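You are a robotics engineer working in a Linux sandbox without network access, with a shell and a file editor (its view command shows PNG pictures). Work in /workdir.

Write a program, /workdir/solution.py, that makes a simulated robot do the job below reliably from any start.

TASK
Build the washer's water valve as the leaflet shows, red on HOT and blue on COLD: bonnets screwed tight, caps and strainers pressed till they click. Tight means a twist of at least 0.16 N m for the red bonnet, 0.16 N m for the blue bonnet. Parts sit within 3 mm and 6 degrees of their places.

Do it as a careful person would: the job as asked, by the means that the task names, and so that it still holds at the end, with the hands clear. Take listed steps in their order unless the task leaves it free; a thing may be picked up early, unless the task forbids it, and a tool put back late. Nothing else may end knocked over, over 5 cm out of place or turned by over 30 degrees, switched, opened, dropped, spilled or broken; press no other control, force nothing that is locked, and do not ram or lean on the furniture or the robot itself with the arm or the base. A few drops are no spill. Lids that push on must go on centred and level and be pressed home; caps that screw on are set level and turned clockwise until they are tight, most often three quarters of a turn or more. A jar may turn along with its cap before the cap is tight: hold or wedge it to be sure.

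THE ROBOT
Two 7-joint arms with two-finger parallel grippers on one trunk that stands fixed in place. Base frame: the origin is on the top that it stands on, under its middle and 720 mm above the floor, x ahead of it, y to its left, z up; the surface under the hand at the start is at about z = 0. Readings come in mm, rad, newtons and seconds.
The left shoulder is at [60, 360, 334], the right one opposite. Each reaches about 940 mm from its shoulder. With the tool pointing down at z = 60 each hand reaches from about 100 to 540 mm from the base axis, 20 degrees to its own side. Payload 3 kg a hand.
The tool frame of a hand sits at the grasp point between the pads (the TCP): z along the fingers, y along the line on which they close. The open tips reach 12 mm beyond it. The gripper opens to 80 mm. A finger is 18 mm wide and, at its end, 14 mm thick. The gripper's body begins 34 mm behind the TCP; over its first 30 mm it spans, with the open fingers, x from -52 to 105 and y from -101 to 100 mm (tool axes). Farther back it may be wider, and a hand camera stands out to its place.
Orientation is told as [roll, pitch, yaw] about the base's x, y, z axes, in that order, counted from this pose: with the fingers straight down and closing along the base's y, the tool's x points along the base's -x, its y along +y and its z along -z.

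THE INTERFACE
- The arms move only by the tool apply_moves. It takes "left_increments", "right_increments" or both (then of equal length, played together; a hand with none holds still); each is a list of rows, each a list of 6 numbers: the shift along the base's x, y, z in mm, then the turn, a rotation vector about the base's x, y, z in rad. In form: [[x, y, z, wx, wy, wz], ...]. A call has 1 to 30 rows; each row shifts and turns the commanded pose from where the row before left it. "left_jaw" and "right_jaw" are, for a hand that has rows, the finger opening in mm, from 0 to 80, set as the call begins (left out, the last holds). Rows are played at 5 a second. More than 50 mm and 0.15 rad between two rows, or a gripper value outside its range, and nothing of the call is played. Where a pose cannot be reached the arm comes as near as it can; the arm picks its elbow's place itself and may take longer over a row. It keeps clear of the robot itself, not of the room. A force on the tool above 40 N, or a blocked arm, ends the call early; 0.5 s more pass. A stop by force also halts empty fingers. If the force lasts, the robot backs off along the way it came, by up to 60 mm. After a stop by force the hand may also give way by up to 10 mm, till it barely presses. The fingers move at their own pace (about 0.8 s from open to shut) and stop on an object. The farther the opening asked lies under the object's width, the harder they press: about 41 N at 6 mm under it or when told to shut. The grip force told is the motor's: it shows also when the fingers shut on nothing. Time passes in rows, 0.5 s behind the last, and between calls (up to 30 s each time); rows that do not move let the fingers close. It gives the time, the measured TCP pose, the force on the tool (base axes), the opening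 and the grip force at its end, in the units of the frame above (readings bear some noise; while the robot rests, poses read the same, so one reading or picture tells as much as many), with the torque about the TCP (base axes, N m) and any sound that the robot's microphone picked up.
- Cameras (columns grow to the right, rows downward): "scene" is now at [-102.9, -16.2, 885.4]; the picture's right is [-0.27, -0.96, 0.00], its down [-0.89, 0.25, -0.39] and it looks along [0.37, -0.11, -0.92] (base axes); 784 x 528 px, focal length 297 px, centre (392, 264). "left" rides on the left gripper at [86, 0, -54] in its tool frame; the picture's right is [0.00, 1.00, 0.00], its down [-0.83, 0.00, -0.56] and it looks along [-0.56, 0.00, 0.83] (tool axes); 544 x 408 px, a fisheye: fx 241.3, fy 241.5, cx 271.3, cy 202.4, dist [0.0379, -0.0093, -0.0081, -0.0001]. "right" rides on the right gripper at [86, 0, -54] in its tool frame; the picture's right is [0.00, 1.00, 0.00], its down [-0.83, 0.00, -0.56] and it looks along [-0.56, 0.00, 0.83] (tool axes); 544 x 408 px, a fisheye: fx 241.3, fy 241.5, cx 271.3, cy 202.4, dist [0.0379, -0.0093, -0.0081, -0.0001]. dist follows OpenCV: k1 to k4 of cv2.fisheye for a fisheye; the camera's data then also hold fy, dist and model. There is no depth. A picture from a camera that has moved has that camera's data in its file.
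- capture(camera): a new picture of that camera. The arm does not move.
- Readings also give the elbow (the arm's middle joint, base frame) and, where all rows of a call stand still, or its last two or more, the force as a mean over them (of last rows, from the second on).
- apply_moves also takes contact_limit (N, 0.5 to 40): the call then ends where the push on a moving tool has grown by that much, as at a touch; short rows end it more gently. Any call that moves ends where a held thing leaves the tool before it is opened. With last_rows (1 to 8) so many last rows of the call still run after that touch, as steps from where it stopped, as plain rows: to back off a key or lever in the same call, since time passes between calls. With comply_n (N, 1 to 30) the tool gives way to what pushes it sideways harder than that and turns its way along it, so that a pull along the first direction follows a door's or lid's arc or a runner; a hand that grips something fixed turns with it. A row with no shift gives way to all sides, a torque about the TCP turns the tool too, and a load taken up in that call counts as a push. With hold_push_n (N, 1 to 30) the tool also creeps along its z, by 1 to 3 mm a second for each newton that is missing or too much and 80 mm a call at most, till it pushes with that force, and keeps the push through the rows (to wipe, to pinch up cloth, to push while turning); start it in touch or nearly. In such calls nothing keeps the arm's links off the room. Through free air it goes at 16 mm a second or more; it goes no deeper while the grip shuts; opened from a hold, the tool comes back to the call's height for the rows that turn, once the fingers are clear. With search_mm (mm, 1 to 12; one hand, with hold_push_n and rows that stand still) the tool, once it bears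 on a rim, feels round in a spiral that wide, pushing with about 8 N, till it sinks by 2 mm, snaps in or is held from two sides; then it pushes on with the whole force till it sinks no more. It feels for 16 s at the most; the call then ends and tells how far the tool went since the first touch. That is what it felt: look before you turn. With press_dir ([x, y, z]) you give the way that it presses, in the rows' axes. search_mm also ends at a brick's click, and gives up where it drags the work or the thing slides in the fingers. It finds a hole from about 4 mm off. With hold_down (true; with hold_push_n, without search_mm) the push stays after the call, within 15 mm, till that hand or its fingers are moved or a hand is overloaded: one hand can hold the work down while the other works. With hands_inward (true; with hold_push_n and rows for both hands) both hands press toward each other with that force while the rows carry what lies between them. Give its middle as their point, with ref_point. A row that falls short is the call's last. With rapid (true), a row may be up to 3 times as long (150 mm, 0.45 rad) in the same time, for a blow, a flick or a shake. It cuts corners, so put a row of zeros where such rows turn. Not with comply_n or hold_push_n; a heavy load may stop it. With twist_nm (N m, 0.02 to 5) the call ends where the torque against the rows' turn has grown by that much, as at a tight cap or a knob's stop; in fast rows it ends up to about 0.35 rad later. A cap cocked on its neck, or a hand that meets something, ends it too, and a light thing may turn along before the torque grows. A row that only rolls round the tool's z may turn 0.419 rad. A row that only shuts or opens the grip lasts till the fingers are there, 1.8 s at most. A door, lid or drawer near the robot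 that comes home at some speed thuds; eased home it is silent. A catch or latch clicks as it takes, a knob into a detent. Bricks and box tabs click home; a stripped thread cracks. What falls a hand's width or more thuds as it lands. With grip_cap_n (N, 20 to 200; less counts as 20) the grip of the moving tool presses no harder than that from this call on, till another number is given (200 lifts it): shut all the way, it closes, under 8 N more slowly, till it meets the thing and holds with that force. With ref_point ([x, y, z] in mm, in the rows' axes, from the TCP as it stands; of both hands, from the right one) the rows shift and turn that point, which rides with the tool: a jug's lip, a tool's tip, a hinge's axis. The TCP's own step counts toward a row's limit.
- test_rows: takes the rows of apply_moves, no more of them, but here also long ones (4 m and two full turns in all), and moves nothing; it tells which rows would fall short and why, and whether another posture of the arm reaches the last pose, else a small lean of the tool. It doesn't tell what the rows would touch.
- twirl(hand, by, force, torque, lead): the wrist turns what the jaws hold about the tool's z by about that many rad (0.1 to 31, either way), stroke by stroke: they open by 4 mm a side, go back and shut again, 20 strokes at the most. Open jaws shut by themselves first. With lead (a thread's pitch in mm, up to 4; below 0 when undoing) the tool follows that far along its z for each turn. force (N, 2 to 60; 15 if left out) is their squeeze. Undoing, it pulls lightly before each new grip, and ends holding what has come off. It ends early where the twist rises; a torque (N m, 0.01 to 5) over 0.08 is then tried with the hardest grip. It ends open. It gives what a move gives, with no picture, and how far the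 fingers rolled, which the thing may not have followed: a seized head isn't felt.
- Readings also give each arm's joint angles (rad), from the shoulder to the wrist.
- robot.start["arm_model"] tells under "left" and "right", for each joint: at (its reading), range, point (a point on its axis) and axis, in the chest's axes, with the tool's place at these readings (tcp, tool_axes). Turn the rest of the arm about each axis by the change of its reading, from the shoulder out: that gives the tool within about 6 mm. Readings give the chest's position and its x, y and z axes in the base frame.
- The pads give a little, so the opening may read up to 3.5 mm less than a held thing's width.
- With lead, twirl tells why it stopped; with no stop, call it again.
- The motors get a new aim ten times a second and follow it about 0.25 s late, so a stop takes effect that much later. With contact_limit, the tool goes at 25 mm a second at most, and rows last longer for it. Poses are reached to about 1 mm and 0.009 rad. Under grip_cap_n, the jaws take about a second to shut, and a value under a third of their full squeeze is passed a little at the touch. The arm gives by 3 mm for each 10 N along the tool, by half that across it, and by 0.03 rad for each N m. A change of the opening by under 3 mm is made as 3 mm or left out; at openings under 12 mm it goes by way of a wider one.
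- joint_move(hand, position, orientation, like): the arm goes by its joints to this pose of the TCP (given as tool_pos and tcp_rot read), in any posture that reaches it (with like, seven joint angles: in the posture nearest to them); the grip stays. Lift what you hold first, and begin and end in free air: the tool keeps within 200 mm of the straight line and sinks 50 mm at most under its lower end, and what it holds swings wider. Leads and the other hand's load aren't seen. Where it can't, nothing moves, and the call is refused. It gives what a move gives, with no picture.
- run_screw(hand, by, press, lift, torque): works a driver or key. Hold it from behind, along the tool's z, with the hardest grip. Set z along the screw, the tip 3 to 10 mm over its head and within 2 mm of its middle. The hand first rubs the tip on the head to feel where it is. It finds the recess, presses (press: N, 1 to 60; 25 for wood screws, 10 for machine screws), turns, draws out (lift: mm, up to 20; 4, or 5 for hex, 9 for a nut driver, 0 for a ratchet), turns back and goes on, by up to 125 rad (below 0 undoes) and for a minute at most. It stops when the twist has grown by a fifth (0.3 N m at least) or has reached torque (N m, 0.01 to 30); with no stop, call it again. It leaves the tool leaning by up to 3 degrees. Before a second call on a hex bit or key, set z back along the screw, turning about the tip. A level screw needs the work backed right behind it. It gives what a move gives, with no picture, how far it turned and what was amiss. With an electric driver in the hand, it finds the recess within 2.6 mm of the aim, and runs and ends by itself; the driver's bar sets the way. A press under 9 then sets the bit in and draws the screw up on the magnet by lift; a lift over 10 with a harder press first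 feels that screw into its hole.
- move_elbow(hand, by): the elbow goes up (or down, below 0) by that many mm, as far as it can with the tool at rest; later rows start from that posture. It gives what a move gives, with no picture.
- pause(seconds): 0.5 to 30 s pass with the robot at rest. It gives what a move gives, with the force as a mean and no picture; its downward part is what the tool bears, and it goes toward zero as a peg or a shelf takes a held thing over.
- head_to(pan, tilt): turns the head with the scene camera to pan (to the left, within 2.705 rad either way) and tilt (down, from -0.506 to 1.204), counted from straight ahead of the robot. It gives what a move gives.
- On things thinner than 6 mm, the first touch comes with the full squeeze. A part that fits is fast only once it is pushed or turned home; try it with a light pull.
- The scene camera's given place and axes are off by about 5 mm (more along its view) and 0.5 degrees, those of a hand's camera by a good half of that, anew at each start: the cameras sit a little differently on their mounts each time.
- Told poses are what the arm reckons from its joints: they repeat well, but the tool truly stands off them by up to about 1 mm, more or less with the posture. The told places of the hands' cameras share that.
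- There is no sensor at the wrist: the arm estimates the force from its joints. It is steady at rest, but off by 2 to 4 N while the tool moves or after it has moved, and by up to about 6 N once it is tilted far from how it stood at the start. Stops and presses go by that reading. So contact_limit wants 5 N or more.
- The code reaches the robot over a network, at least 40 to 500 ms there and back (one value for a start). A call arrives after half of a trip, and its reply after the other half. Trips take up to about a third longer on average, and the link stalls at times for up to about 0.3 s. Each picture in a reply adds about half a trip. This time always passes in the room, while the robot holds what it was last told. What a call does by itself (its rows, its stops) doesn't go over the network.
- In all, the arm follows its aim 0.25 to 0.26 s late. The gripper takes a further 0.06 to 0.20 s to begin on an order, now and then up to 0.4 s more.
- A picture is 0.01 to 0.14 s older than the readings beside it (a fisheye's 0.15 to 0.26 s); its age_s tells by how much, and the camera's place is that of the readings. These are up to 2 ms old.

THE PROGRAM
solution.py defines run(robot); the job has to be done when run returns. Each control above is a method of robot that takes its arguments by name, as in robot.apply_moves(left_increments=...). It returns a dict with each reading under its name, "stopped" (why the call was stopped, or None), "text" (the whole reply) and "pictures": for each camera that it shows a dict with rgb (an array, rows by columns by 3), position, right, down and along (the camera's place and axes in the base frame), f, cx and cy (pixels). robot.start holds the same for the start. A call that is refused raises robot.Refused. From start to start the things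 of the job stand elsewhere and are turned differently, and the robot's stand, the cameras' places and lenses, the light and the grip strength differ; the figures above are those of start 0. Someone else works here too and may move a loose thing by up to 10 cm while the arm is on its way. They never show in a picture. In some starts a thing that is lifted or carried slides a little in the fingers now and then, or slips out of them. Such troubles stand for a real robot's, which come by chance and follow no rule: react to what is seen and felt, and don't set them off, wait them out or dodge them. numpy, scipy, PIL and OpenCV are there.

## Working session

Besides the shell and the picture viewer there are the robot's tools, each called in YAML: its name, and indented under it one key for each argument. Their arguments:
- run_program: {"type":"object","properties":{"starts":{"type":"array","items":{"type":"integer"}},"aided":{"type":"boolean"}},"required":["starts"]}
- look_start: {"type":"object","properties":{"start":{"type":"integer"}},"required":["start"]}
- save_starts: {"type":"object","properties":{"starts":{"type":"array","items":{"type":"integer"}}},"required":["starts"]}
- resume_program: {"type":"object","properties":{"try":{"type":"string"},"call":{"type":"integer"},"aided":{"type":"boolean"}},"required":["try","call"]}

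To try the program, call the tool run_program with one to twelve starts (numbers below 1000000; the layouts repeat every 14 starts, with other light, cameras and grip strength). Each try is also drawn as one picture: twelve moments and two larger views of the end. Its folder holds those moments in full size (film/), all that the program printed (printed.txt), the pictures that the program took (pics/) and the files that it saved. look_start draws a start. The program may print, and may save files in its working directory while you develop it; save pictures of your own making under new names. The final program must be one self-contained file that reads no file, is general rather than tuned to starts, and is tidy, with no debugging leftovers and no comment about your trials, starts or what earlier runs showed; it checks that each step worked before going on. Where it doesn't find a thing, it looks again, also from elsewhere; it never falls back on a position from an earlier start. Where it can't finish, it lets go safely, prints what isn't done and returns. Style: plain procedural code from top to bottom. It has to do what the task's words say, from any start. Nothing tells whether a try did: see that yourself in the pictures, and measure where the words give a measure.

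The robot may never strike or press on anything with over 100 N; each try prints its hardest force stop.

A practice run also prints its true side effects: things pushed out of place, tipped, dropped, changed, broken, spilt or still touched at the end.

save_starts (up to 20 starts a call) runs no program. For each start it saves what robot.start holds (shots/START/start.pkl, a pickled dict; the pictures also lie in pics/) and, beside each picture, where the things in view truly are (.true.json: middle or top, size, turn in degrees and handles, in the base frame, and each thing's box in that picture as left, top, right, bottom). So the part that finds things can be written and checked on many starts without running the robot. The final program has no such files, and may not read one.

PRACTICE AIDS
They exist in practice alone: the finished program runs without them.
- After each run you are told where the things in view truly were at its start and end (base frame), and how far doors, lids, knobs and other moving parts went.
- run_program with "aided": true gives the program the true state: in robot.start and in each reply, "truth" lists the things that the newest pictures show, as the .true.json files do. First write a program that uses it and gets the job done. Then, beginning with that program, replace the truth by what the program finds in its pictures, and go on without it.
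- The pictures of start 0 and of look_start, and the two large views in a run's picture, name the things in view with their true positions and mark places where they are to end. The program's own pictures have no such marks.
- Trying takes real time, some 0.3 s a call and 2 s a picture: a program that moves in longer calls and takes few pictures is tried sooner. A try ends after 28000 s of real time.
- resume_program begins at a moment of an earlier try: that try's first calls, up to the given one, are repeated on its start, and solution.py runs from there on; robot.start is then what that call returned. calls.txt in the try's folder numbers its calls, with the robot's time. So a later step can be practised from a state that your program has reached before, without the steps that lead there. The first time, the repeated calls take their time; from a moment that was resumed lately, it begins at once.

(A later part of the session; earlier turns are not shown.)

```bash
cd /workdir; cat src/55_edges.py src/60_find.py
```

```text
# ---------------------------------------------------------------- fitting shapes to edges
# An edge point is a row: place, direction, and +1 or -1 where its outer or inner side is the lighter one.

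def ring_edge(x, y, z, radius, sign=0, count=32):
    a = (np.arange(count) + 0.5) * 2 * np.pi / count
    c, s, zero = np.cos(a), np.sin(a), np.zeros(count)
    return np.stack([x + radius * c, y + radius * s, z + zero, -s, c, zero, sign + zero], 1)


def line_edge(a, b):
    a, b = np.array(a, float), np.array(b, float)
    count = int(np.sqrt(np.linalg.norm(b - a)) * 1.4) + 1
    along = (np.arange(count)[:, None] + 0.5) / count
    return np.concatenate([a + along * (b - a), np.tile(np.r_[unit(b - a), 0], (count, 1))], 1)


def moved_edges(T, edges):
    return np.concatenate([apply(T, edges[:, :3]), edges[:, 3:6] @ T[:3, :3].T, edges[:, 6:]], 1)


def valve_edges():
    edges = [line_edge((-85, y, 3), (85, y, 3)) for y in (-85, 35)]
    for x in SEAT_X.values():
        side = 85 * np.sign(x)
        edges += [ring_edge(x, 0, 44, 3.75, 1, 24), ring_edge(x, 0, 50, 13.75, 1), ring_edge(x, 0, 50, 16.7, -1),
                  ring_edge(x, INLET_Y, 41, 10.2, 1, 40), ring_edge(x, INLET_Y, 41, 13.7, -1),
                  line_edge((side, -85, 3), (side, 35, 3))]
    return np.concatenate(edges)


def shape_edges(shape, eye):
    """The edges between colours that a shape shows to the eye, both in the shape's frame."""
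    edges = []
    for T, (a, b, c), is_round, _ in shape:
        if is_round:
            x, y, _ = apply(np.linalg.inv(T), eye)
            own = [ring_edge(0, 0, z, a, 0, int(12 + 1.6 * a)) for z in (-c, c)]
            if np.hypot(x, y) > 1.2 * a:
                for t in np.arctan2(y, x) + np.arccos(a / np.hypot(x, y)) * np.array([-1, 1]):
                    own.append(line_edge((a * np.cos(t), a * np.sin(t), -c), (a * np.cos(t), a * np.sin(t), c)))
        else:
            corners = np.array([(i * a, j * b, k * c) for i in (-1, 1) for j in (-1, 1) for k in (-1, 1)])
            own = [line_edge(corners[i], corners[i + bit]) for i in range(8) for bit in (1, 2, 4)
                   if not i & bit and np.abs(corners[i] - corners[i + bit]).max() > 5]
        edges.append(moved_edges(T, np.concatenate(own)))
    edges = np.concatenate(edges)
    across = 0.7 * unit(np.cross(edges[:, :3] - eye, edges[:, 3:6]))
    colours = np.array([piece[3] for piece in shape] + ["none"])
    one, two = (colours[cast(shape, eye, unit(edges[:, :3] + side * across - eye))[1]] for side in (-1, 1))
    return edges[one != two]


def in_sight(view, points, shape):
    eye = view["pose"][:3, 3]
    depth, _ = cast(shape, eye, unit(points - eye))
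    free = sample((~view["hidden"]).astype(np.uint8), project(view, points), cv2.INTER_NEAREST) > 0
    return free & (depth > np.linalg.norm(points - eye, axis=1) - 0.6)


def find_edges(view, edges, reach):
    """Where the picture shows each edge point: pixel, normal and weight."""
    at = project(view, edges[:, :3])
    normal = unit(project(view, edges[:, :3] + 0.1 * edges[:, 3:6]) - at)[:, ::-1] * (-1, 1)
    steps = np.arange(-reach, reach + 0.01, 0.25)
    profile = sample(view["rgb"], at[:, None] + steps[:, None] * normal[:, None], cv2.INTER_CUBIC)
    slope = np.gradient(profile, axis=1)
    sign = edges[:, 6:]
    strength = np.where(sign == 0, np.linalg.norm(slope, axis=2) / 1.7, sign * slope.mean(2))
    best = (strength * (1 - 0.4 * (steps / reach) ** 2)).argmax(1).clip(1, len(steps) - 2)
    before, peak, after = (strength[np.arange(len(best)), best + k] for k in (-1, 0, 1))
    offset = steps[best] + (0.125 * (before - after) / np.minimum(before - 2 * peak + after, -1e-6)).clip(-0.5, 0.5)
    clear = (peak > 1.0) & (np.abs(offset) < reach - 0.3)
    return at + offset[:, None] * normal, normal, np.where(clear, np.minimum(peak / 4, 1), 0)


def fit_edges(sights, spread, reaches):
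    """The values that lay edges onto the pictures, and the share of the edges that is found there.

    A sight is (edges in their own frame, the shape that may hide them, a function from the values to
    the view and the edges' pose); spread tells how far from zero each value is expected to lie."""
    values, spread = np.zeros(len(spread)), np.array(spread, float)
    for reach in reaches:
        matches = []
        for edges, hiding, placing in sights:
            view, T = placing(values)
            seen = edges[in_sight(view, apply(T, edges[:, :3]), hiding(T))]
            if len(seen):
                matches.append((placing, seen[:, :3], find_edges(view, moved_edges(T, seen), reach)))
        if not matches:
            return values, 0.0

        def offsets(v):
            return np.concatenate([((project(view, apply(T, points)) - at) * normal).sum(1)
                                   for placing, points, (at, normal, _) in matches for view, T in [placing(v)]])

        weight = np.concatenate([found[2] for _, _, found in matches])
        for _ in range(3):
            off = offsets(values)
            J = np.stack([(offsets(values + 0.01 * step) - off) * 100 for step in np.diag(spread)], 1)
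            trust = weight / (1 + (off / (0.22 * reach)) ** 2) / (0.35 * reach) ** 2
            gain = (J.T * trust) @ J + np.eye(len(spread))
            values = values - spread * np.linalg.solve(gain, (J.T * trust) @ off + values / spread)
    return values, np.mean((weight > 0) & (np.abs(offsets(values)) < 0.9))


def held_shape():
    return placed(S["tool"][S["working"]], shape_of(S["held"])) if S["held"] else []


def valve_sight(placing):
    rest = shapes_of(S["fixed"][1:] + S["loose"]) + held_shape()
    return valve_edges(), lambda T: placed(T, SHAPES["valve"]) + rest, placing


def calibrate(views, valve):
    """Fits the camera's place on the hand and the valve's pose to pictures from several sides."""
    def placing(view):
        return lambda v: (dict(view, pose=view["told"] @ pose(v[:3], v[3:6])),
                          nudged(valve, np.r_[v[6:8], 0, 0, 0, v[8]]))

    values, share = fit_edges([valve_sight(placing(view)) for view in views],
                              [3, 3, 4, 0.006, 0.006, 0.006, 4, 4, 0.03], (9, 7, 5, 4, 3, 2, 2))
    return pose(values[:3], values[3:6]), placing(views[0])(values)[1], share


def fit_valve(view, valve):
    values, _ = fit_edges([valve_sight(lambda v: (view, nudged(valve, v)))],
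                          [1, 1, 0.4, 0.003, 0.003, 0.005], (4, 3, 2, 2))
    return nudged(valve, values)


def fit_thing(view, thing, spread, reaches, frame, others=()):
    """Refines a thing's pose; the spread is told along the axes of frame, and about its origin."""
    shape = SHAPES[thing["kind"]]
    edges = shape_edges(shape, apply(np.linalg.inv(thing["pose"]), view["pose"][:3, 3]))
    own, hiding = np.linalg.inv(frame) @ thing["pose"], shapes_of(others)

    def placing(v):
        return view, frame @ pose(v[:3], v[3:]) @ own

    values, share = fit_edges([(edges, lambda T: placed(T, shape) + hiding, placing)], spread, reaches)
    return placing(values)[1], share


# ---------------------------------------------------------------- finding things

COLOURS = {  # light, warmth and green as counted from the table's, and how much each of them varies
    "table": ((-0.15, 0.02, 0), (0.45, 0.1, 0.06)), "black": ((-1.15, 0.28, 0), (0.75, 0.24, 0.09)),
    "cream": ((0.3, 0.43, 0.02), (0.45, 0.14, 0.06)), "white": ((0.35, 0.31, 0), (0.45, 0.14, 0.06)),
    "steel": ((0, 0.28, 0), (0.6, 0.16, 0.08)), "gauze": ((-0.4, 0.1, 0), (0.45, 0.16, 0.06)),
    "shine": ((0.1, 0.34, 0), (1.1, 0.2, 0.1)),
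    "plate": ((0.1, 0.28, 0), (0.5, 0.1, 0.06)), "paper": ((0, 0.38, 0), (1.0, 0.25, 0.12)),
    "bore": ((-0.5, 0.52, 0.03), (0.7, 0.16, 0.06)), "wood": ((0, 0.92, 0.08), (0.7, 0.26, 0.09)),
    "yellow": ((-0.35, 1.1, 0.31), (0.7, 0.55, 0.18)), "red": ((-0.5, 1.25, -0.45), (1.25, 0.7, 0.28)),
    "blue": ((-0.6, -0.75, -0.09), (1.4, 0.5, 0.15))}
PARTS = ("diaphragm", "red bonnet", "blue bonnet", "plunger", "coil", "red cap", "blue cap", "strainer", "holder")


def likeness(colour, name):
    mean, spread = np.array(COLOURS[name], np.float32)
    return np.exp(-0.5 * ((((colour - mean) / spread) ** 2).sum(-1)) ** 2 / 2)


def find_table(view):
    """Keeps the table's pose and half size, and the wall along its far side."""
    warmth = view["colour"][..., 1]
    blue = ((warmth > -0.12) & (warmth < 0.15) & (view["colour"][..., 0] > -0.8) & ~view["hidden"]).astype(np.uint8)
    _, labels, stats, _ = cv2.connectedComponentsWithStats(cv2.morphologyEx(blue, cv2.MORPH_OPEN, np.ones((7, 7))))
    large = 1 + np.flatnonzero(stats[1:, 4] > 0.08 * stats[1:, 4].max())
    points = on_level(view, view["pixels"][np.isin(labels, large)])[:, :2]
    middle, size, angle = cv2.minAreaRect(points.astype(np.float32))
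    yaw = np.radians(angle) + np.pi / 2 * (size[0] < size[1])
    yaw += np.pi * (np.dot(middle, (-np.sin(yaw), np.cos(yaw))) < 0)
    S["table"], S["table_half"] = pose((*middle, 0), yaw * UP), np.array([max(size), min(size)]) / 2
    S["wall"] = np.r_[S["table"][:3, 1], S["table"][:3, 1] @ S["table"][:3, 3] + S["table_half"][1] + 10]


def on_table(points, inset):
    return (np.abs(apply(np.linalg.inv(S["table"]), points)[..., :2]) < S["table_half"] - inset).all(-1)


def table_grid(step, inset):
    x, y = (np.linspace(-half, half, int(2 * half / step) + 1) for half in S["table_half"] - inset)
    return apply(S["table"], np.dstack(np.meshgrid(x, y, [0.0])).reshape(-1, 3))


def covered(view, shape, spare):
    """The pixels that a shape covers, if it is grown by spare."""
    depth, _ = cast(grown(shape, spare), view["pose"][:3, 3], view["rays"])
    return cv2.resize((depth < np.inf).astype(np.uint8), view["hidden"].shape[::-1]) > 0


def clear_pixels(view, shape):
    """The pixels that look steeply at the table, past the robot and the given shape."""
    ground = on_level(view, view["pixels"])
    steep = unit(view["pose"][:3, 3] - ground)[..., 2] > 0.33
    return steep & on_table(ground, 14) & ~view["hidden"] & ~covered(view, shape, view["blur"])


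def make_patch(view, clear, middle, half, cell):
    """A square of the picture around a point, turned to face the camera; its cells are measured at that point."""
    eye = view["pose"][:3, 3]
    across = unit(np.cross(view["pose"][:3, 1], middle - eye))
    steps = cell * np.arange(-int(half / cell), int(half / cell) + 1)
    points = middle + np.dstack(np.meshgrid(steps, steps)) @ np.array([across, np.cross(unit(middle - eye), across)])
    pixels = project(view, points)
    colour, seen = sample(view["colour"], pixels), sample(clear.astype(np.float32), pixels)
    return {"middle": middle, "points": points, "cell": cell, "eye": eye, "colour": colour, "seen": seen,
            "table": likeness(colour, "table"), "gains": {}}


def gain_of(patch, names):
    """For each cell of a patch: how much better one of the named colours explains it than the table does."""
    if names not in patch["gains"]:
        like = np.max([likeness(patch["colour"], name) for name in names.split(" or ")], 0)
        patch["gains"][names] = patch["seen"] * (1.1 * like - patch["table"] - 0.1)
    return patch["gains"][names]


def slid(thing, eye, point):
    """The thing moved along the table till its heart lies on the line from the eye through a point."""
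    heart = heart_of(thing)
    goal = eye + (point - eye) * (heart[2] - eye[2]) / min(point[2] - eye[2], -1)
    return {"kind": thing["kind"], "pose": shifted(thing["pose"], (goal - heart) * (1, 1, 0))}


def match(patch, thing, reach, hiding=()):
    """Shifts a thing by up to reach from the patch's middle, to where it explains the picture best."""
    eye, n = patch["eye"], int(reach / patch["cell"])
    inner = np.s_[n:len(patch["seen"]) - n]
    shape = shape_of(slid(thing, eye, patch["middle"]))
    _, piece = cast(shape + shapes_of(hiding), eye, unit(patch["points"][inner, inner] - eye))
    piece[piece >= len(shape)] = -1
    names = np.array([p[3] for p in shape] + ["none"])[piece]
    gain = sum(cv2.matchTemplate(gain_of(patch, name), (names == name).astype(np.float32), cv2.TM_CCORR)
               for name in {p[3] for p in shape})
    i, j = np.unravel_index(gain.argmax(), gain.shape)
    seen, table = (patch[key][i:i + len(piece), j:j + len(piece)] for key in ("seen", "table"))
    inside = piece >= 0
    rim = ~inside & (cv2.dilate(inside.astype(np.uint8), np.ones((3, 3)), iterations=int(9 / patch["cell"]) + 1) > 0)
    thing = slid(thing, eye, patch["points"][i + len(piece) // 2, j + len(piece) // 2])
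    away = eye - heart_of(thing)
    return dict(thing, gain=gain[i, j] * (patch["cell"] / np.linalg.norm(patch["middle"] - eye)) ** 2,  # a solid angle
                fit=gain[i, j] / (seen[inside].sum() + 1),  # from -1 on bare table to 1 where all colours agree
                seen=seen[inside].sum() / (inside.sum() + 1),
                free=(seen * table)[rim].sum() / (rim.sum() + 1),  # the share of its outline that borders on table
                error=0.01 * (away @ away) / away[2] + 40 * (1 - seen[rim].sum() / max(rim.sum(), 1)))


def polished(view, clear, thing, size):
    """A thing turned and shifted in ever smaller steps to explain the picture best."""
    for turn in (0.26, 0.26, 0.13, 0.06) if has_heading(thing) else (0, 0):
        patch = make_patch(view, clear, heart_of(thing), 1.6 * size, size / 28)
        thing = max((match(patch, dict(thing, pose=pose(turn=by * UP) @ thing["pose"]), 0.2 * size)
                     for by in {0, -turn, turn}), key=lambda thing: thing["gain"])
    return thing


def guesses(view, clear, seed, kinds, size):
    """The few things of about this size, standing or lying, that explain the picture near a seed best."""
    patch = make_patch(view, clear, seed, 2 * size, size / 24)
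    tried = []
    for kind in kinds:
        shown = max(np.maximum(gain_of(patch, piece[3]), 0).sum() for piece in SHAPES[kind][:2]) * patch["cell"] ** 2
        for attitude in attitudes(kind) if shown > 30 or kind == "strainer" else ():
            things = [{"kind": kind, "pose": rest_pose(kind, seed, yaw, attitude)} for yaw in RING]
            found = [match(patch, thing, 0.6 * size) for thing in things[:12 if has_heading(things[0]) else 1]]
            tried.append(max(found, key=lambda thing: thing["gain"]))
    return [polished(view, clear, thing, size) for thing in sorted(tried, key=lambda thing: -thing["gain"])[:4]]


def best_thing(view, clear, seed, kinds, size):
    return max(guesses(view, clear, seed, kinds, size), default=None,
               key=lambda thing: thing["gain"] * (1 if is_upright(thing) else 0.9))


def match_at(view, clear, thing, reach, hiding=()):
    """How well a thing explains the picture within reach of where it is thought to be."""
    return match(make_patch(view, clear, heart_of(thing), 60 + reach, 1.3), thing, reach, hiding)


def gains_along(patch, shape):
    """For each cell of a patch: the distance to a shape, and the gain of the colour that it shows there."""
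    depth, piece = cast(shape, patch["eye"], unit(patch["points"] - patch["eye"]))
    gains = np.array([gain_of(patch, name) for name in [p[3] for p in shape] + ["table"]])
    return depth, np.take_along_axis(gains, piece[None], 0)[0]


def backdrop(view, middle):
    """A patch round a point, with what the valve and the table would show there."""
    patch = make_patch(view, ~view["hidden"], middle, 50, 0.7)
    patch["behind"] = gains_along(patch, shapes_of(S["fixed"]))
    return patch


def evidence(patch, thing):
    """For each cell that a part covers: how much better the part explains it than the backdrop does."""
    (depth, gain), (far, without) = gains_along(patch, shape_of(thing)), patch["behind"]
    return (gain - without)[depth < far]


def best_fit(view, thing, starts, spread, frame, others=()):
    """Fits a part from several starting poses; gives the fit that agrees best with edges, colours and belief."""
    patch = backdrop(view, heart_of(thing))
    scale, fits = np.abs(evidence(patch, thing)).sum() + 1, []
    for start in starts:
        T, share = fit_thing(view, dict(thing, pose=start), spread, (4, 4, 3, 2, 2), frame, others)
        fits.append(dict(thing, pose=T, share=share))
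    return max(fits, key=lambda fit: fit["share"] + evidence(patch, fit).sum() / scale
               - 0.02 * np.linalg.norm(heart_of(fit) - heart_of(thing)))


def spun(T, turns):
    return [T @ pose(turn=turn * UP) for turn in turns]


def sharpened(view, thing, others):
    """A loose part laid onto the picture's edges, with the share of its edges that is found."""
    spread = [2, 2, 0.2, 1e-3, 1e-3, 0.08 if has_heading(thing) else 1e-3]
    others = [t for t in others if t["kind"] != thing["kind"] or apart(t, thing) > 30]
    turns = (0, -0.1, 0.1, -0.2, 0.2) if thing["kind"] == "coil" and is_upright(thing) else [0]
    return best_fit(view, thing, spun(thing["pose"], turns), spread, pose(heart_of(thing)), others)


def fallen_plunger(view, clear, holder):
    """The plunger that lies on the holder or by it, or None; it shows as a bright bar with dark flanks."""
    shine = clear * likeness(view["colour"], "shine") * (1 - likeness(view["colour"], "table"))
    shine = cv2.GaussianBlur(cv2.morphologyEx(shine, cv2.MORPH_OPEN, np.ones((4, 4))), (0, 0), 2.5)
    eye, best = apply(np.linalg.inv(holder["pose"]), view["pose"][:3, 3]), np.zeros(3)
    for steps in (np.mgrid[-160:161:4, -128:129:4, 0:3.1:0.157], np.mgrid[-4:5, -4:5, -0.12:0.13:0.03]):
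        x, y, yaw = steps.reshape(3, -1) + best[:, None]
        middles = np.stack([x, y, np.where((np.abs(x) < 55) & (np.abs(y) < 20), 26.8, 4.8)], 1)
        axes = np.stack([np.cos(yaw), np.sin(yaw), 0 * yaw], 1)[:, None]
        points = middles[:, None] + axes * np.linspace(-25, 25, 7)[:, None]
        free = cast(SHAPES["holder"], eye, unit(points - eye))[0] > np.linalg.norm(points - eye, axis=2)
        pixels = project(view, apply(holder["pose"], [points + side * np.cross(axes, UP) for side in (0, -9, 9)]))
        columns, rows = np.moveaxis(pixels.round().astype(int).clip(0, np.array(shine.shape[::-1]) - 1), -1, 0)
        core, left, right = shine[rows, columns]
        broadside = np.linalg.norm(np.cross(unit(points - eye), axes), axis=2)
        score = (free * broadside * (core - np.maximum(left, right))).mean(1)
        k = score.argmax()
        best = np.array([x[k], y[k], yaw[k]])
    T = holder["pose"] @ pose(middles[k], yaw[k] * UP) @ pose((-26, 0, 0), (0, np.pi / 2, 0))
    return {"kind": "plunger", "pose": T} if score[k] > 0.45 else None


def plungers_at(view, clear, holder):
    """The plungers that stand in the holder's holes, or have fallen by it; only a hand's camera can tell."""
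    if view["camera"] not in HANDS:
        return []
    holder["pose"], _ = fit_thing(view, holder, [3, 3, 0.1, 1e-3, 1e-3, 0.06], (5, 3, 2), holder["pose"])
    fallen = fallen_plunger(view, clear, holder) if "plunger" in S["fell"] else None
    plungers = [{"kind": "plunger", "pose": holder["pose"] @ pose(hole)} for hole in HOLDER_HOLES]
    found = []
    for plunger in [fallen] + plungers if fallen else plungers:
        seen = match_at(view, clear, plunger, 4, [holder])
        if seen["fit"] > 0.15 and seen["seen"] > 0.5:
            found.append(dict(seen, **plunger))
            clear = clear & ~covered(view, shape_of(plunger), 2)
    return found


def is_plain(thing):
    """Whether a match can be believed; pale parts look like bits of the robot, so they have to stand free."""
    least_free = {"plunger": 0.7, "strainer": 0.5, "diaphragm": 0.4}.get(thing["kind"], 0.15)
    return thing["fit"] > 0.3 and thing["seen"] > 0.35 and thing["free"] > least_free


def find_things(view, clear, kinds, size, middle, reach):
    """The things of these kinds within reach of a place, the plainest first."""
    clear, things = clear.copy(), []
    steps = np.arange(-reach, reach, size / 10)
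    grid = np.dstack(np.meshgrid(middle[0] + steps, middle[1] + steps, [size / 3]))
    pixels = project(view, grid)
    left = sample(clear * (1 - likeness(view["colour"], "table")), pixels)
    for _ in range(30):
        heat = cv2.GaussianBlur(left, (0, 0), 1.6)
        if heat.max() < 0.25:
            break
        seed = grid.reshape(-1, 3)[heat.argmax()]
        thing = best_thing(view, clear, seed, kinds, size)
        if thing and is_plain(thing):
            group = [thing] + (plungers_at(view, clear, thing) if thing["kind"] == "holder" else [])
            things += group
            clear &= ~covered(view, shapes_of(group), view["blur"] / 2)
            left = left * sample(clear.astype(np.float32), pixels)
            if left.flat[heat.argmax()] < 0.1:
                continue
        left = left * (np.linalg.norm(grid - seed, axis=2) > 0.4 * size)
    return things
```

```bash
cd /workdir; cat src/65_world.py src/70_choose.py
```

```text
# ---------------------------------------------------------------- keeping track of the things

def look(camera):
    note(S["robot"].pause(seconds=0.5))
    return make_view(camera, S["robot"].capture(camera=camera)["pictures"][camera])


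def apart(a, b):
    return np.linalg.norm((middle_of(a) - middle_of(b))[:2])


def is_gone(view, clear, thing):
    """Whether the picture shows bare table where a thing was."""
    best = match_at(view, clear, thing, min(thing["error"], 12))
    return best["seen"] > 0.9 and best["fit"] < -0.5


def is_same(old, new):
    """Whether a new sighting stands for an older one; a holder also stands for the plungers that were in it."""
    if new["kind"] == "holder" and old["kind"] == "plunger":
        return is_upright(old) and apart(old, new) < 45
    if "holder" in (old["kind"], new["kind"]):
        return old["kind"] == new["kind"] and apart(old, new) < 70
    return apart(old, new) < 16 + min(old["error"] + new["error"], 16)


def loose_pixels(view):
    """The pixels that may show loose things."""
    return clear_pixels(view, shapes_of(S["fixed"]) + grown(shape_of(S["leaflet"]), 7) + held_shape())


def keep_ends(new, rivals):
    """A lying part whose ends look alike is taken to point as it did, or else away from where it fell."""
    if new["kind"] in S["fell"] and family(new["kind"]) in ("plunger", "coil", "cap") and is_lying(new):
        ways = [old["pose"][:3, 2] for old in rivals if old["kind"] == new["kind"] and is_lying(old)]
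        if (ways + [middle_of(new) - S["fell"][new["kind"]]])[0][:2] @ new["pose"][:2, 2] < 0:
            new["pose"] = end_for_end(new)


def update_things(view, middle, reach):
    """Brings the list of loose things in line with a picture, within reach of a place; gives what it shows."""
    clear = loose_pixels(view)
    kinds = [kind for kind in PARTS if sum(t["kind"] == kind for t in S["fixed"]) < (1 if " " in kind else 2)]
    seen = find_things(view, clear, kinds, 42, middle, reach)
    things = [old for old in S["loose"] if not is_gone(view, clear, old)]
    for new in seen:
        rivals = [old for old in things if is_same(old, new)]
        keep_ends(new, rivals)
        if all(new["error"] < old["error"] + 2 for old in rivals if (old["kind"], new["kind"]) != ("plunger", "holder")):
            things = [old for old in things if not any(old is rival for rival in rivals)] + [new]
    S["loose"] = things
    return seen


def look_around(hand, reach=170):
    """A picture from the hand, and the things that it shows near the fingers."""
    view = look(hand)
    return view, update_things(view, S["tool"][hand][:3, 3] + 40 * S["tool"][hand][:3, 2], reach)


def go_to_rest(hand):
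    if not any(travel(hand, S["rest"][hand]) for _ in range(3)):
        raise Trouble(f"the {hand} arm finds no way to its resting place")


def park():
    if S["working"]:
        go_to_rest(S["working"])
    S["working"] = None


def approach(hand, tool, posture):
    """Goes to the posture above a tool pose, and tells whether it got there; if not, that pose is barred."""
    if S["working"] != hand:
        park()
    S["working"] = hand
    there = travel(hand, posture)
    if not there:
        S["barred"].append((hand, tool))
    return there


def go_above(hands, tools, jaw=80, height=1):
    """Takes one of the empty hands that high above the handiest of some poses; gives that pose, or None."""
    for hand in sorted(hands, key=lambda hand: hand != S["working"]):
        for _ in range(3):
            found = best_approaches(hand, surroundings(hand), tools, jaw, height, near_posture(hand), 1)
            if not found:
                break
            if approach(hand, *found[0][1:]):
                return found[0][1]
    return None


def find_stage(view):
    """Finds the table, the leaflet and the valve in a scene picture; tells whether all are there."""
    find_table(view)
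    known = []
    for kind, size in (("leaflet", 330), ("valve", 120)):
        found = find_things(view, clear_pixels(view, shapes_of(known)), [kind], size, S["table"][:3, 3], 750)
        found = [thing for thing in found if thing["fit"] > 0.5]
        if not found:
            return False
        known.append(max(found, key=lambda thing: thing["gain"]))
    leaflet, valve = known
    leaflet["pose"], _ = fit_thing(view, leaflet, [8, 8, 0.1, 1e-3, 1e-3, 0.04], (4, 3, 2), leaflet["pose"])
    S.update(leaflet=leaflet, fixed=[valve], middle=valve["pose"][:3, 3])
    return True


def calibrate_hand(hand):
    """Looks at the valve from several sides to learn the camera's true place; gives the pictures and the valve."""
    valve, views = S["fixed"][0]["pose"], []
    for turn in (0, 0.8):
        for yaw in turn + np.arange(4) * np.pi / 2:
            tools = [valve @ pose((0, -25, 0)) @ tool_pose((0, 0, 125), yaw, lean) @ pose((-25, 0, 0))
                     for lean in (0, 0.25, -0.25, 0.4)]
            if go_above([hand], tools) is not None:
                views.append(look(hand))
        if len(views) < 2:
            continue
        seen = [best_thing(view, clear_pixels(view, shape_of(S["leaflet"])), valve[:3, 3], ["valve"], 90) for view in views]
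        offsets = [np.r_[t["pose"][:3, 3] - valve[:3, 3], turn_between(valve, t["pose"])] for t in seen if t]
        mount, fitted, share = calibrate(views, nudged(valve, np.median(offsets or [np.zeros(6)], 0)))
        if share > 0.6:
            S["mount"][hand] = mount
            return [dict(view, pose=view["told"] @ mount) for view in views], fitted
    raise Trouble(f"the {hand} camera does not make out the valve")


def survey():
    """Finds all things, parks the arms and calibrates the cameras on the valve."""
    first = make_view("scene", S["robot"].start["pictures"]["scene"])
    for pan in (0, 0.4, -0.4, None):
        if find_stage(first):
            break
        if pan is None:
            raise Trouble("the valve or the leaflet is not to be seen")
        note(S["robot"].head_to(pan=pan, tilt=1.15))
        first = look("scene")
    S["builder"] = "left" if S["middle"][1] < 0 else "right"
    S["rest"] = {hand: resting_posture(hand) for hand in HANDS}
    for hand in HANDS:
        slide(hand, shifted(S["tool"][hand], max(355 - S["tool"][hand][2, 3], 0) * UP), jaw=80)
    for hand in (other(S["builder"]), S["builder"]):
        go_to_rest(hand)
    second = look("scene")
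    find_stage(second)
    views, _ = calibrate_hand(other(S["builder"]))
    more, valve = calibrate_hand(S["builder"])
    shift = valve[:3, 3] - S["middle"]
    S["mount"]["scene"] = np.linalg.inv(second["told"]) @ shifted(second["told"], shift)
    S["fixed"][0]["pose"], S["middle"], S["lost at"] = valve, valve[:3, 3], valve[:3, 3]
    S["leaflet"]["pose"], S["table"] = shifted(S["leaflet"]["pose"], shift), shifted(S["table"], shift)
    for view in (first, second):
        update_things(dict(view, pose=shifted(view["pose"], shift)), S["table"][:3, 3], 750)
    for view in views + more:
        update_things(view, S["middle"], 330)


def known(kind):
    """The loose things of a kind, the surest and nearest first."""
    things = [thing for thing in S["loose"] if thing["kind"] == kind]
    return sorted(things, key=lambda t: np.linalg.norm(middle_of(t) - S["middle"]) + 10 * t["error"] - 500 * t["fit"])


def look_at(spot):
    """Looks at a place from above, each time from another side."""
    tool = go_above(HANDS, [tool_pose((spot[0], spot[1], 150), yaw) for yaw in SPINS[::2]])
    if tool is not None:
        S["barred"] += [(S["working"], T) for T in spun(tool, (-0.5, 0, 0.5))]
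        look_around(S["working"], 260)


def search(kind):
    """Looks for a part: at likely places, then with the scene camera, then from above all over the table."""
    likely = [middle_of(thing) for thing in S["loose"] if (thing["kind"] == "holder" and kind == "plunger")
              or (thing["kind"] in ("strainer", "diaphragm") and thing["error"] > 8 and thing["fit"] < 0.7)]
    for spot in [S["lost at"]] * 2 * (kind in S["fell"]) + likely:
        if not known(kind):
            look_at(spot)
    if not known(kind):
        park()
        update_things(look("scene"), S["table"][:3, 3], 750)
    for spot in sorted(table_grid(190, 110), key=lambda spot: np.linalg.norm(spot - S["lost at"])):
        if not known(kind):
            look_at(spot)
    if not known(kind):
        raise Trouble(f"no {kind} is to be found")


# ---------------------------------------------------------------- choosing grips and places

GRIPS = {  # how far along its axis a part is held standing and lying, how deep the fingers reach, and their openings
    "diaphragm": (20.5, 10, 12, 30, 46), "bonnet": (42, 43, 12, 36, 62), "plunger": (53, 45, 2.5, 30, 72),
    "coil": (32, 36, 6, 54, 54), "cap": (22, 20, 12, 46, 46), "strainer": (28.5, 31.5, 12, 32, 32)}
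SITES = {  # a part's place along y and its height when home; how far above that it hovers, enters, comes to rest
    "diaphragm": (0, 43, 33, 7, 0), "bonnet": (0, 42, 42, 13, 7), "plunger": (0, 61, 57, 41, 15),
    "coil": (0, 58, 72, 56, 0), "cap": (0, 93, 39, 21, 1.5), "strainer": (INLET_Y, 28, 47, 13, 1.5)}
SPINS = np.radians(np.arange(0, 360, 15))
LEANS = (0, 0.25, -0.25, 0.45, -0.45, 0.65, 0.8)
LIFT = 76.0


def opening(kind, in_hand):
    """How wide the jaws open round a part that lies so in the tool's frame: wider across its foot, or end to end."""
    at_foot, endwise = np.linalg.inv(in_hand)[2, 3] < 18, abs(in_hand[1, 2]) > 0.5
    return GRIPS[family(kind)][4 if at_foot != endwise else 3]


def fitters(kind):
    """The hands that may fit a part; only the builder, the farther arm, has room to screw."""
    return [S["builder"], other(S["builder"])][:1 if family(kind) == "bonnet" else 2]


def tip_depth(lean):
    """How far the fingers' lowest corner lies under the tool's point."""
    return 12 * np.cos(lean) + 9 * abs(np.sin(lean))


def grips_on(thing, leans, along=None, yaws=(0, np.pi)):
    """The tool poses in which the fingers hold a part across its axis."""
    T, (standing, lying, depth, _, _) = thing["pose"], GRIPS[family(thing["kind"])]
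    if is_lying(thing):
        x, y, z = apply(T, (0, 0, along or lying))
        return [tool_pose((x, y, max(z - depth, 2.5) + tip_depth(lean)), np.arctan2(T[1, 2], T[0, 2]) + yaw, lean)
                for lean in leans for yaw in yaws]
    T = T if is_upright(thing) else end_for_end(thing)
    yaws = SPINS[np.abs(np.sin(SPINS)) > 0.8] if thing["kind"] == "coil" else SPINS
    return [T @ tool_pose((0, 0, standing - 12 + tip_depth(lean)), yaw, lean) for lean in leans for yaw in yaws]


def spare_grips_on(thing):
    """Groups of further grips for a lying part: a bonnet by its ring, others end to end."""
    if is_lying(thing) and family(thing["kind"]) in ("plunger", "coil", "cap"):
        tools = grips_on(thing, LEANS[:3], middle_height(thing["kind"]), (np.pi / 2, -np.pi / 2))
        return [[tool @ pose((side, 0, 0)) for tool in tools for side in (0, 8.5, -8.5)]]
    if is_lying(thing) and family(thing["kind"]) == "bonnet":
        pinch = pose((-22, 0, 9), (0, np.pi / 2, 0))
        return [[T for lean in (0, 0.35, -0.35, 0.6, -0.6)
                 for T in spun(thing["pose"] @ pose(turn=lean * UP) @ pinch, (np.pi / 2, -np.pi / 2))],
                grips_on(thing, LEANS, 9)]
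    return []


def reaching_grips_on(thing):
    """Grips at the steepest slants and with the fingers' very ends, for a part in a tight corner."""
    return [shifted(tool, up * UP - 5 * unit(tool[:3, 2] * (1, 1, 0)))
            for tool in grips_on(thing, (-0.45, -0.6, 0.8, 0.95)) for up in (0, 3)]


def is_barred(hand, tool):
    return any(np.linalg.norm((tool - barred)[:3, 3]) < 30 and np.linalg.norm(turn_between(tool, barred)) < 0.3
               for barred_hand, barred in S["barred"] if barred_hand == hand)


def best_approaches(hand, around, tools, jaw, height, near, enough=3):
    """(cost, tool pose, posture that high above it) for some of the poses that the hand can come straight down to."""
    balls = carried(np.array(tools), hand_balls(jaw))
    spare = hand_spare(around, balls)
    for z in np.linspace(0, height, 4)[1:]:
        if (spare > 0).any():
            spare[spare > 0] = np.minimum(spare[spare > 0], hand_spare(around, balls[spare > 0] + (0, 0, z, 0)))
    here = link_poses(hand, near)[0, 8]
    turns = np.array([np.linalg.norm(turn_between(here, tool)) for tool in tools])
    leans = np.arccos(np.minimum([-tool[2, 2] for tool in tools], 1))
    guess = 0.1 * turns + 2 * (leans - leans.min()) + 0.08 * np.maximum(8 - spare, 0)
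    found = []
    for k in np.argsort(guess):
        if spare[k] > 0 and len(found) < enough and not is_barred(hand, tools[k]):
            best = best_posture(hand, around, [shifted(tools[k], height * UP), tools[k]], near)
            if best:
                found.append((guess[k] + best[0], tools[k], best[1]))
    return sorted(found, key=lambda f: f[0])


def near_posture(hand):
    return S["joints"][hand] if S["working"] == hand else S["rest"][hand]


def picks(hand, thing, tools, ignore, enough=3):
    if not tools:
        return []
    jaw = opening(thing["kind"], np.linalg.inv(tools[0]) @ thing["pose"])
    return best_approaches(hand, surroundings(hand, ignore), tools, jaw, LIFT, near_posture(hand), enough)


def is_in_view(kind, in_hand):
    """Whether the hand's camera can tell how a part is turned; for a coil it has to face the terminals."""
    return kind != "coil" or in_hand[0, 1] > 0


def ways_home(hand, in_hand, enough):
    """The approaches that bring the part in work home, as the hand holds it."""
    kind, home = S["home"]["kind"], S["home"]["pose"]
    steepest = {"plunger": 0.89, "bonnet": 0.08}.get(family(kind), 0.2)
    if hand not in fitters(kind) or -in_hand[2, 2] < np.cos(steepest) or not is_in_view(kind, in_hand):
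        return []
    tools = [T @ np.linalg.inv(in_hand) for T in spun(home, [0] if kind == "coil" else SPINS)]
    return best_approaches(hand, surroundings(hand), tools, opening(kind, in_hand), SITES[family(kind)][2],
                           near_posture(hand), enough)


def can_fit(hand, in_hand):
    key = hand, tuple(in_hand[:3, 1 if S["home"]["kind"] == "coil" else 2:3].round(2).flat)
    if key not in S["can fit"]:
        S["can fit"][key] = bool(ways_home(hand, in_hand, 1))
    return S["can fit"][key]


def fitting_picks(hand, thing, ignore, enough=3):
    """Picks that lead straight home; a plunger, which stands badly on the table, may be held at a slant."""
    is_aslant = abs(np.sin(2 * tilt_of(thing["pose"]))) > 0.2
    for lean in () if is_aslant else LEANS + (0.88,) if thing["kind"] == "plunger" else [0]:
        tools = [tool for tool in grips_on(thing, [lean]) if can_fit(hand, np.linalg.inv(tool) @ thing["pose"])]
        found = picks(hand, thing, tools, ignore, enough)
        if found:
            return found
    return []


def righted(thing, tool):
    """The most upright attitude in which the hand, by leaning, can set a part down after this grip."""
    in_hand = np.linalg.inv(tool) @ thing["pose"]
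    tools = [tool_pose((0, 0, 0), 0, lean) for lean in np.linspace(-0.8, 1.1, 20)]
    balls = carried(np.array(tools), hand_balls(0))
    return min((T @ in_hand for T, lowest in zip(tools, (balls[..., 2] - balls[..., 3]).min(1))
                if lowest + reach_along(placed(T @ in_hand, SHAPES[thing["kind"]]), -UP) > 1.2 or T is tools[8]),
               key=tilt_of)


def righting_picks(hand, thing, ignore, enough=3):
    """Picks after which a lying part can be stood up, or one on its head be laid down."""
    if is_upright(thing) or thing["kind"] == "plunger":
        return []
    most = (1.1 if thing["kind"] == "diaphragm" else 0.38) if is_lying(thing) else 2.0
    tools = [tool for tool in grips_on(thing, (0.8, 0.7, -0.5, -0.4)) if tilt_of(righted(thing, tool)) < most]
    return picks(hand, thing, tools, ignore, enough)


def can_go_on(hand, thing, ignore):
    return any(fitting_picks(h, thing, ignore, 1) or righting_picks(h, thing, ignore, 1)
               for h in dict.fromkeys([hand, S["builder"]]))


def free_spots(thing):
    """Places on the table with room for a part, the best first."""
    spots = table_grid(32, 65)
    spots = spots[np.linalg.norm(spots - S["middle"], axis=1) < 420]
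    balls = np.c_[spots + 15 * UP, np.full(len(spots), 30)][:, None]
    around = surroundings(S["builder"], [thing])
    gap = np.min([shape_gap(balls, around["shape"]), room_gap(balls) - 25, ball_gap(balls, around["robot"]) - 20], 0)
    cost = (np.linalg.norm(spots - S["middle"], axis=1) - 5 * gap
            + 0.3 * np.linalg.norm(spots - thing["pose"][:3, 3], axis=1))
    return [spots[k] for k in np.argsort(cost) if gap[k] > 10]


def best_put(hand, thing, in_hand, attitude, near):
    """(tool pose, posture above it, the part afterwards) to set a part down for its next step, or None."""
    kind, around, jaw = thing["kind"], surroundings(hand, [thing]), opening(thing["kind"], in_hand)
    best, least = None, np.inf
    for rank, spot in enumerate(free_spots(thing)[:100]):
        if least < 1.2 + 0.04 * rank:
            break
        after = {"kind": kind, "pose": rest_pose(kind, spot, 0, settled(kind, attitude))}
        if not has_heading(after) and not can_go_on(hand, after, [thing]):
            continue
        tools = [rest_pose(kind, spot, yaw, attitude) @ np.linalg.inv(in_hand) for yaw in SPINS]
        for cost, tool, posture in best_approaches(hand, around, tools, jaw, LIFT, near, 8 if is_lying(after) else 4):
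            after = {"kind": kind, "pose": rest_pose(kind, spot, 0, settled(kind, tool @ in_hand))}
            if cost + 0.02 * rank < least and can_go_on(hand, after, [thing]):
                best, least = (tool, posture, after), cost + 0.02 * rank
    return best


def next_step(thing):
    """(hand, tool pose, posture above it, attitude in which to set the part down or None to fit it), or None."""
    hands = sorted(HANDS, key=lambda hand: hand != S["builder"])
    for hand in hands:
        for _, tool, posture in fitting_picks(hand, thing, [thing]):
            return hand, tool, posture, None
        for _, tool, posture in righting_picks(hand, thing, [thing]):
            if best_put(hand, thing, np.linalg.inv(tool) @ thing["pose"], righted(thing, tool), posture):
                return hand, tool, posture, righted(thing, tool)
    attitude = settled(thing["kind"], thing["pose"])
    for tools in [grips_on(thing, LEANS[:3]), grips_on(thing, LEANS[3:]), *spare_grips_on(thing),
                  reaching_grips_on(thing)]:
        for hand in hands:
            for _, tool, posture in picks(hand, thing, tools, [thing]):
                if best_put(hand, thing, np.linalg.inv(tool) @ thing["pose"], attitude, posture):
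                    return hand, tool, posture, attitude
    return None
```

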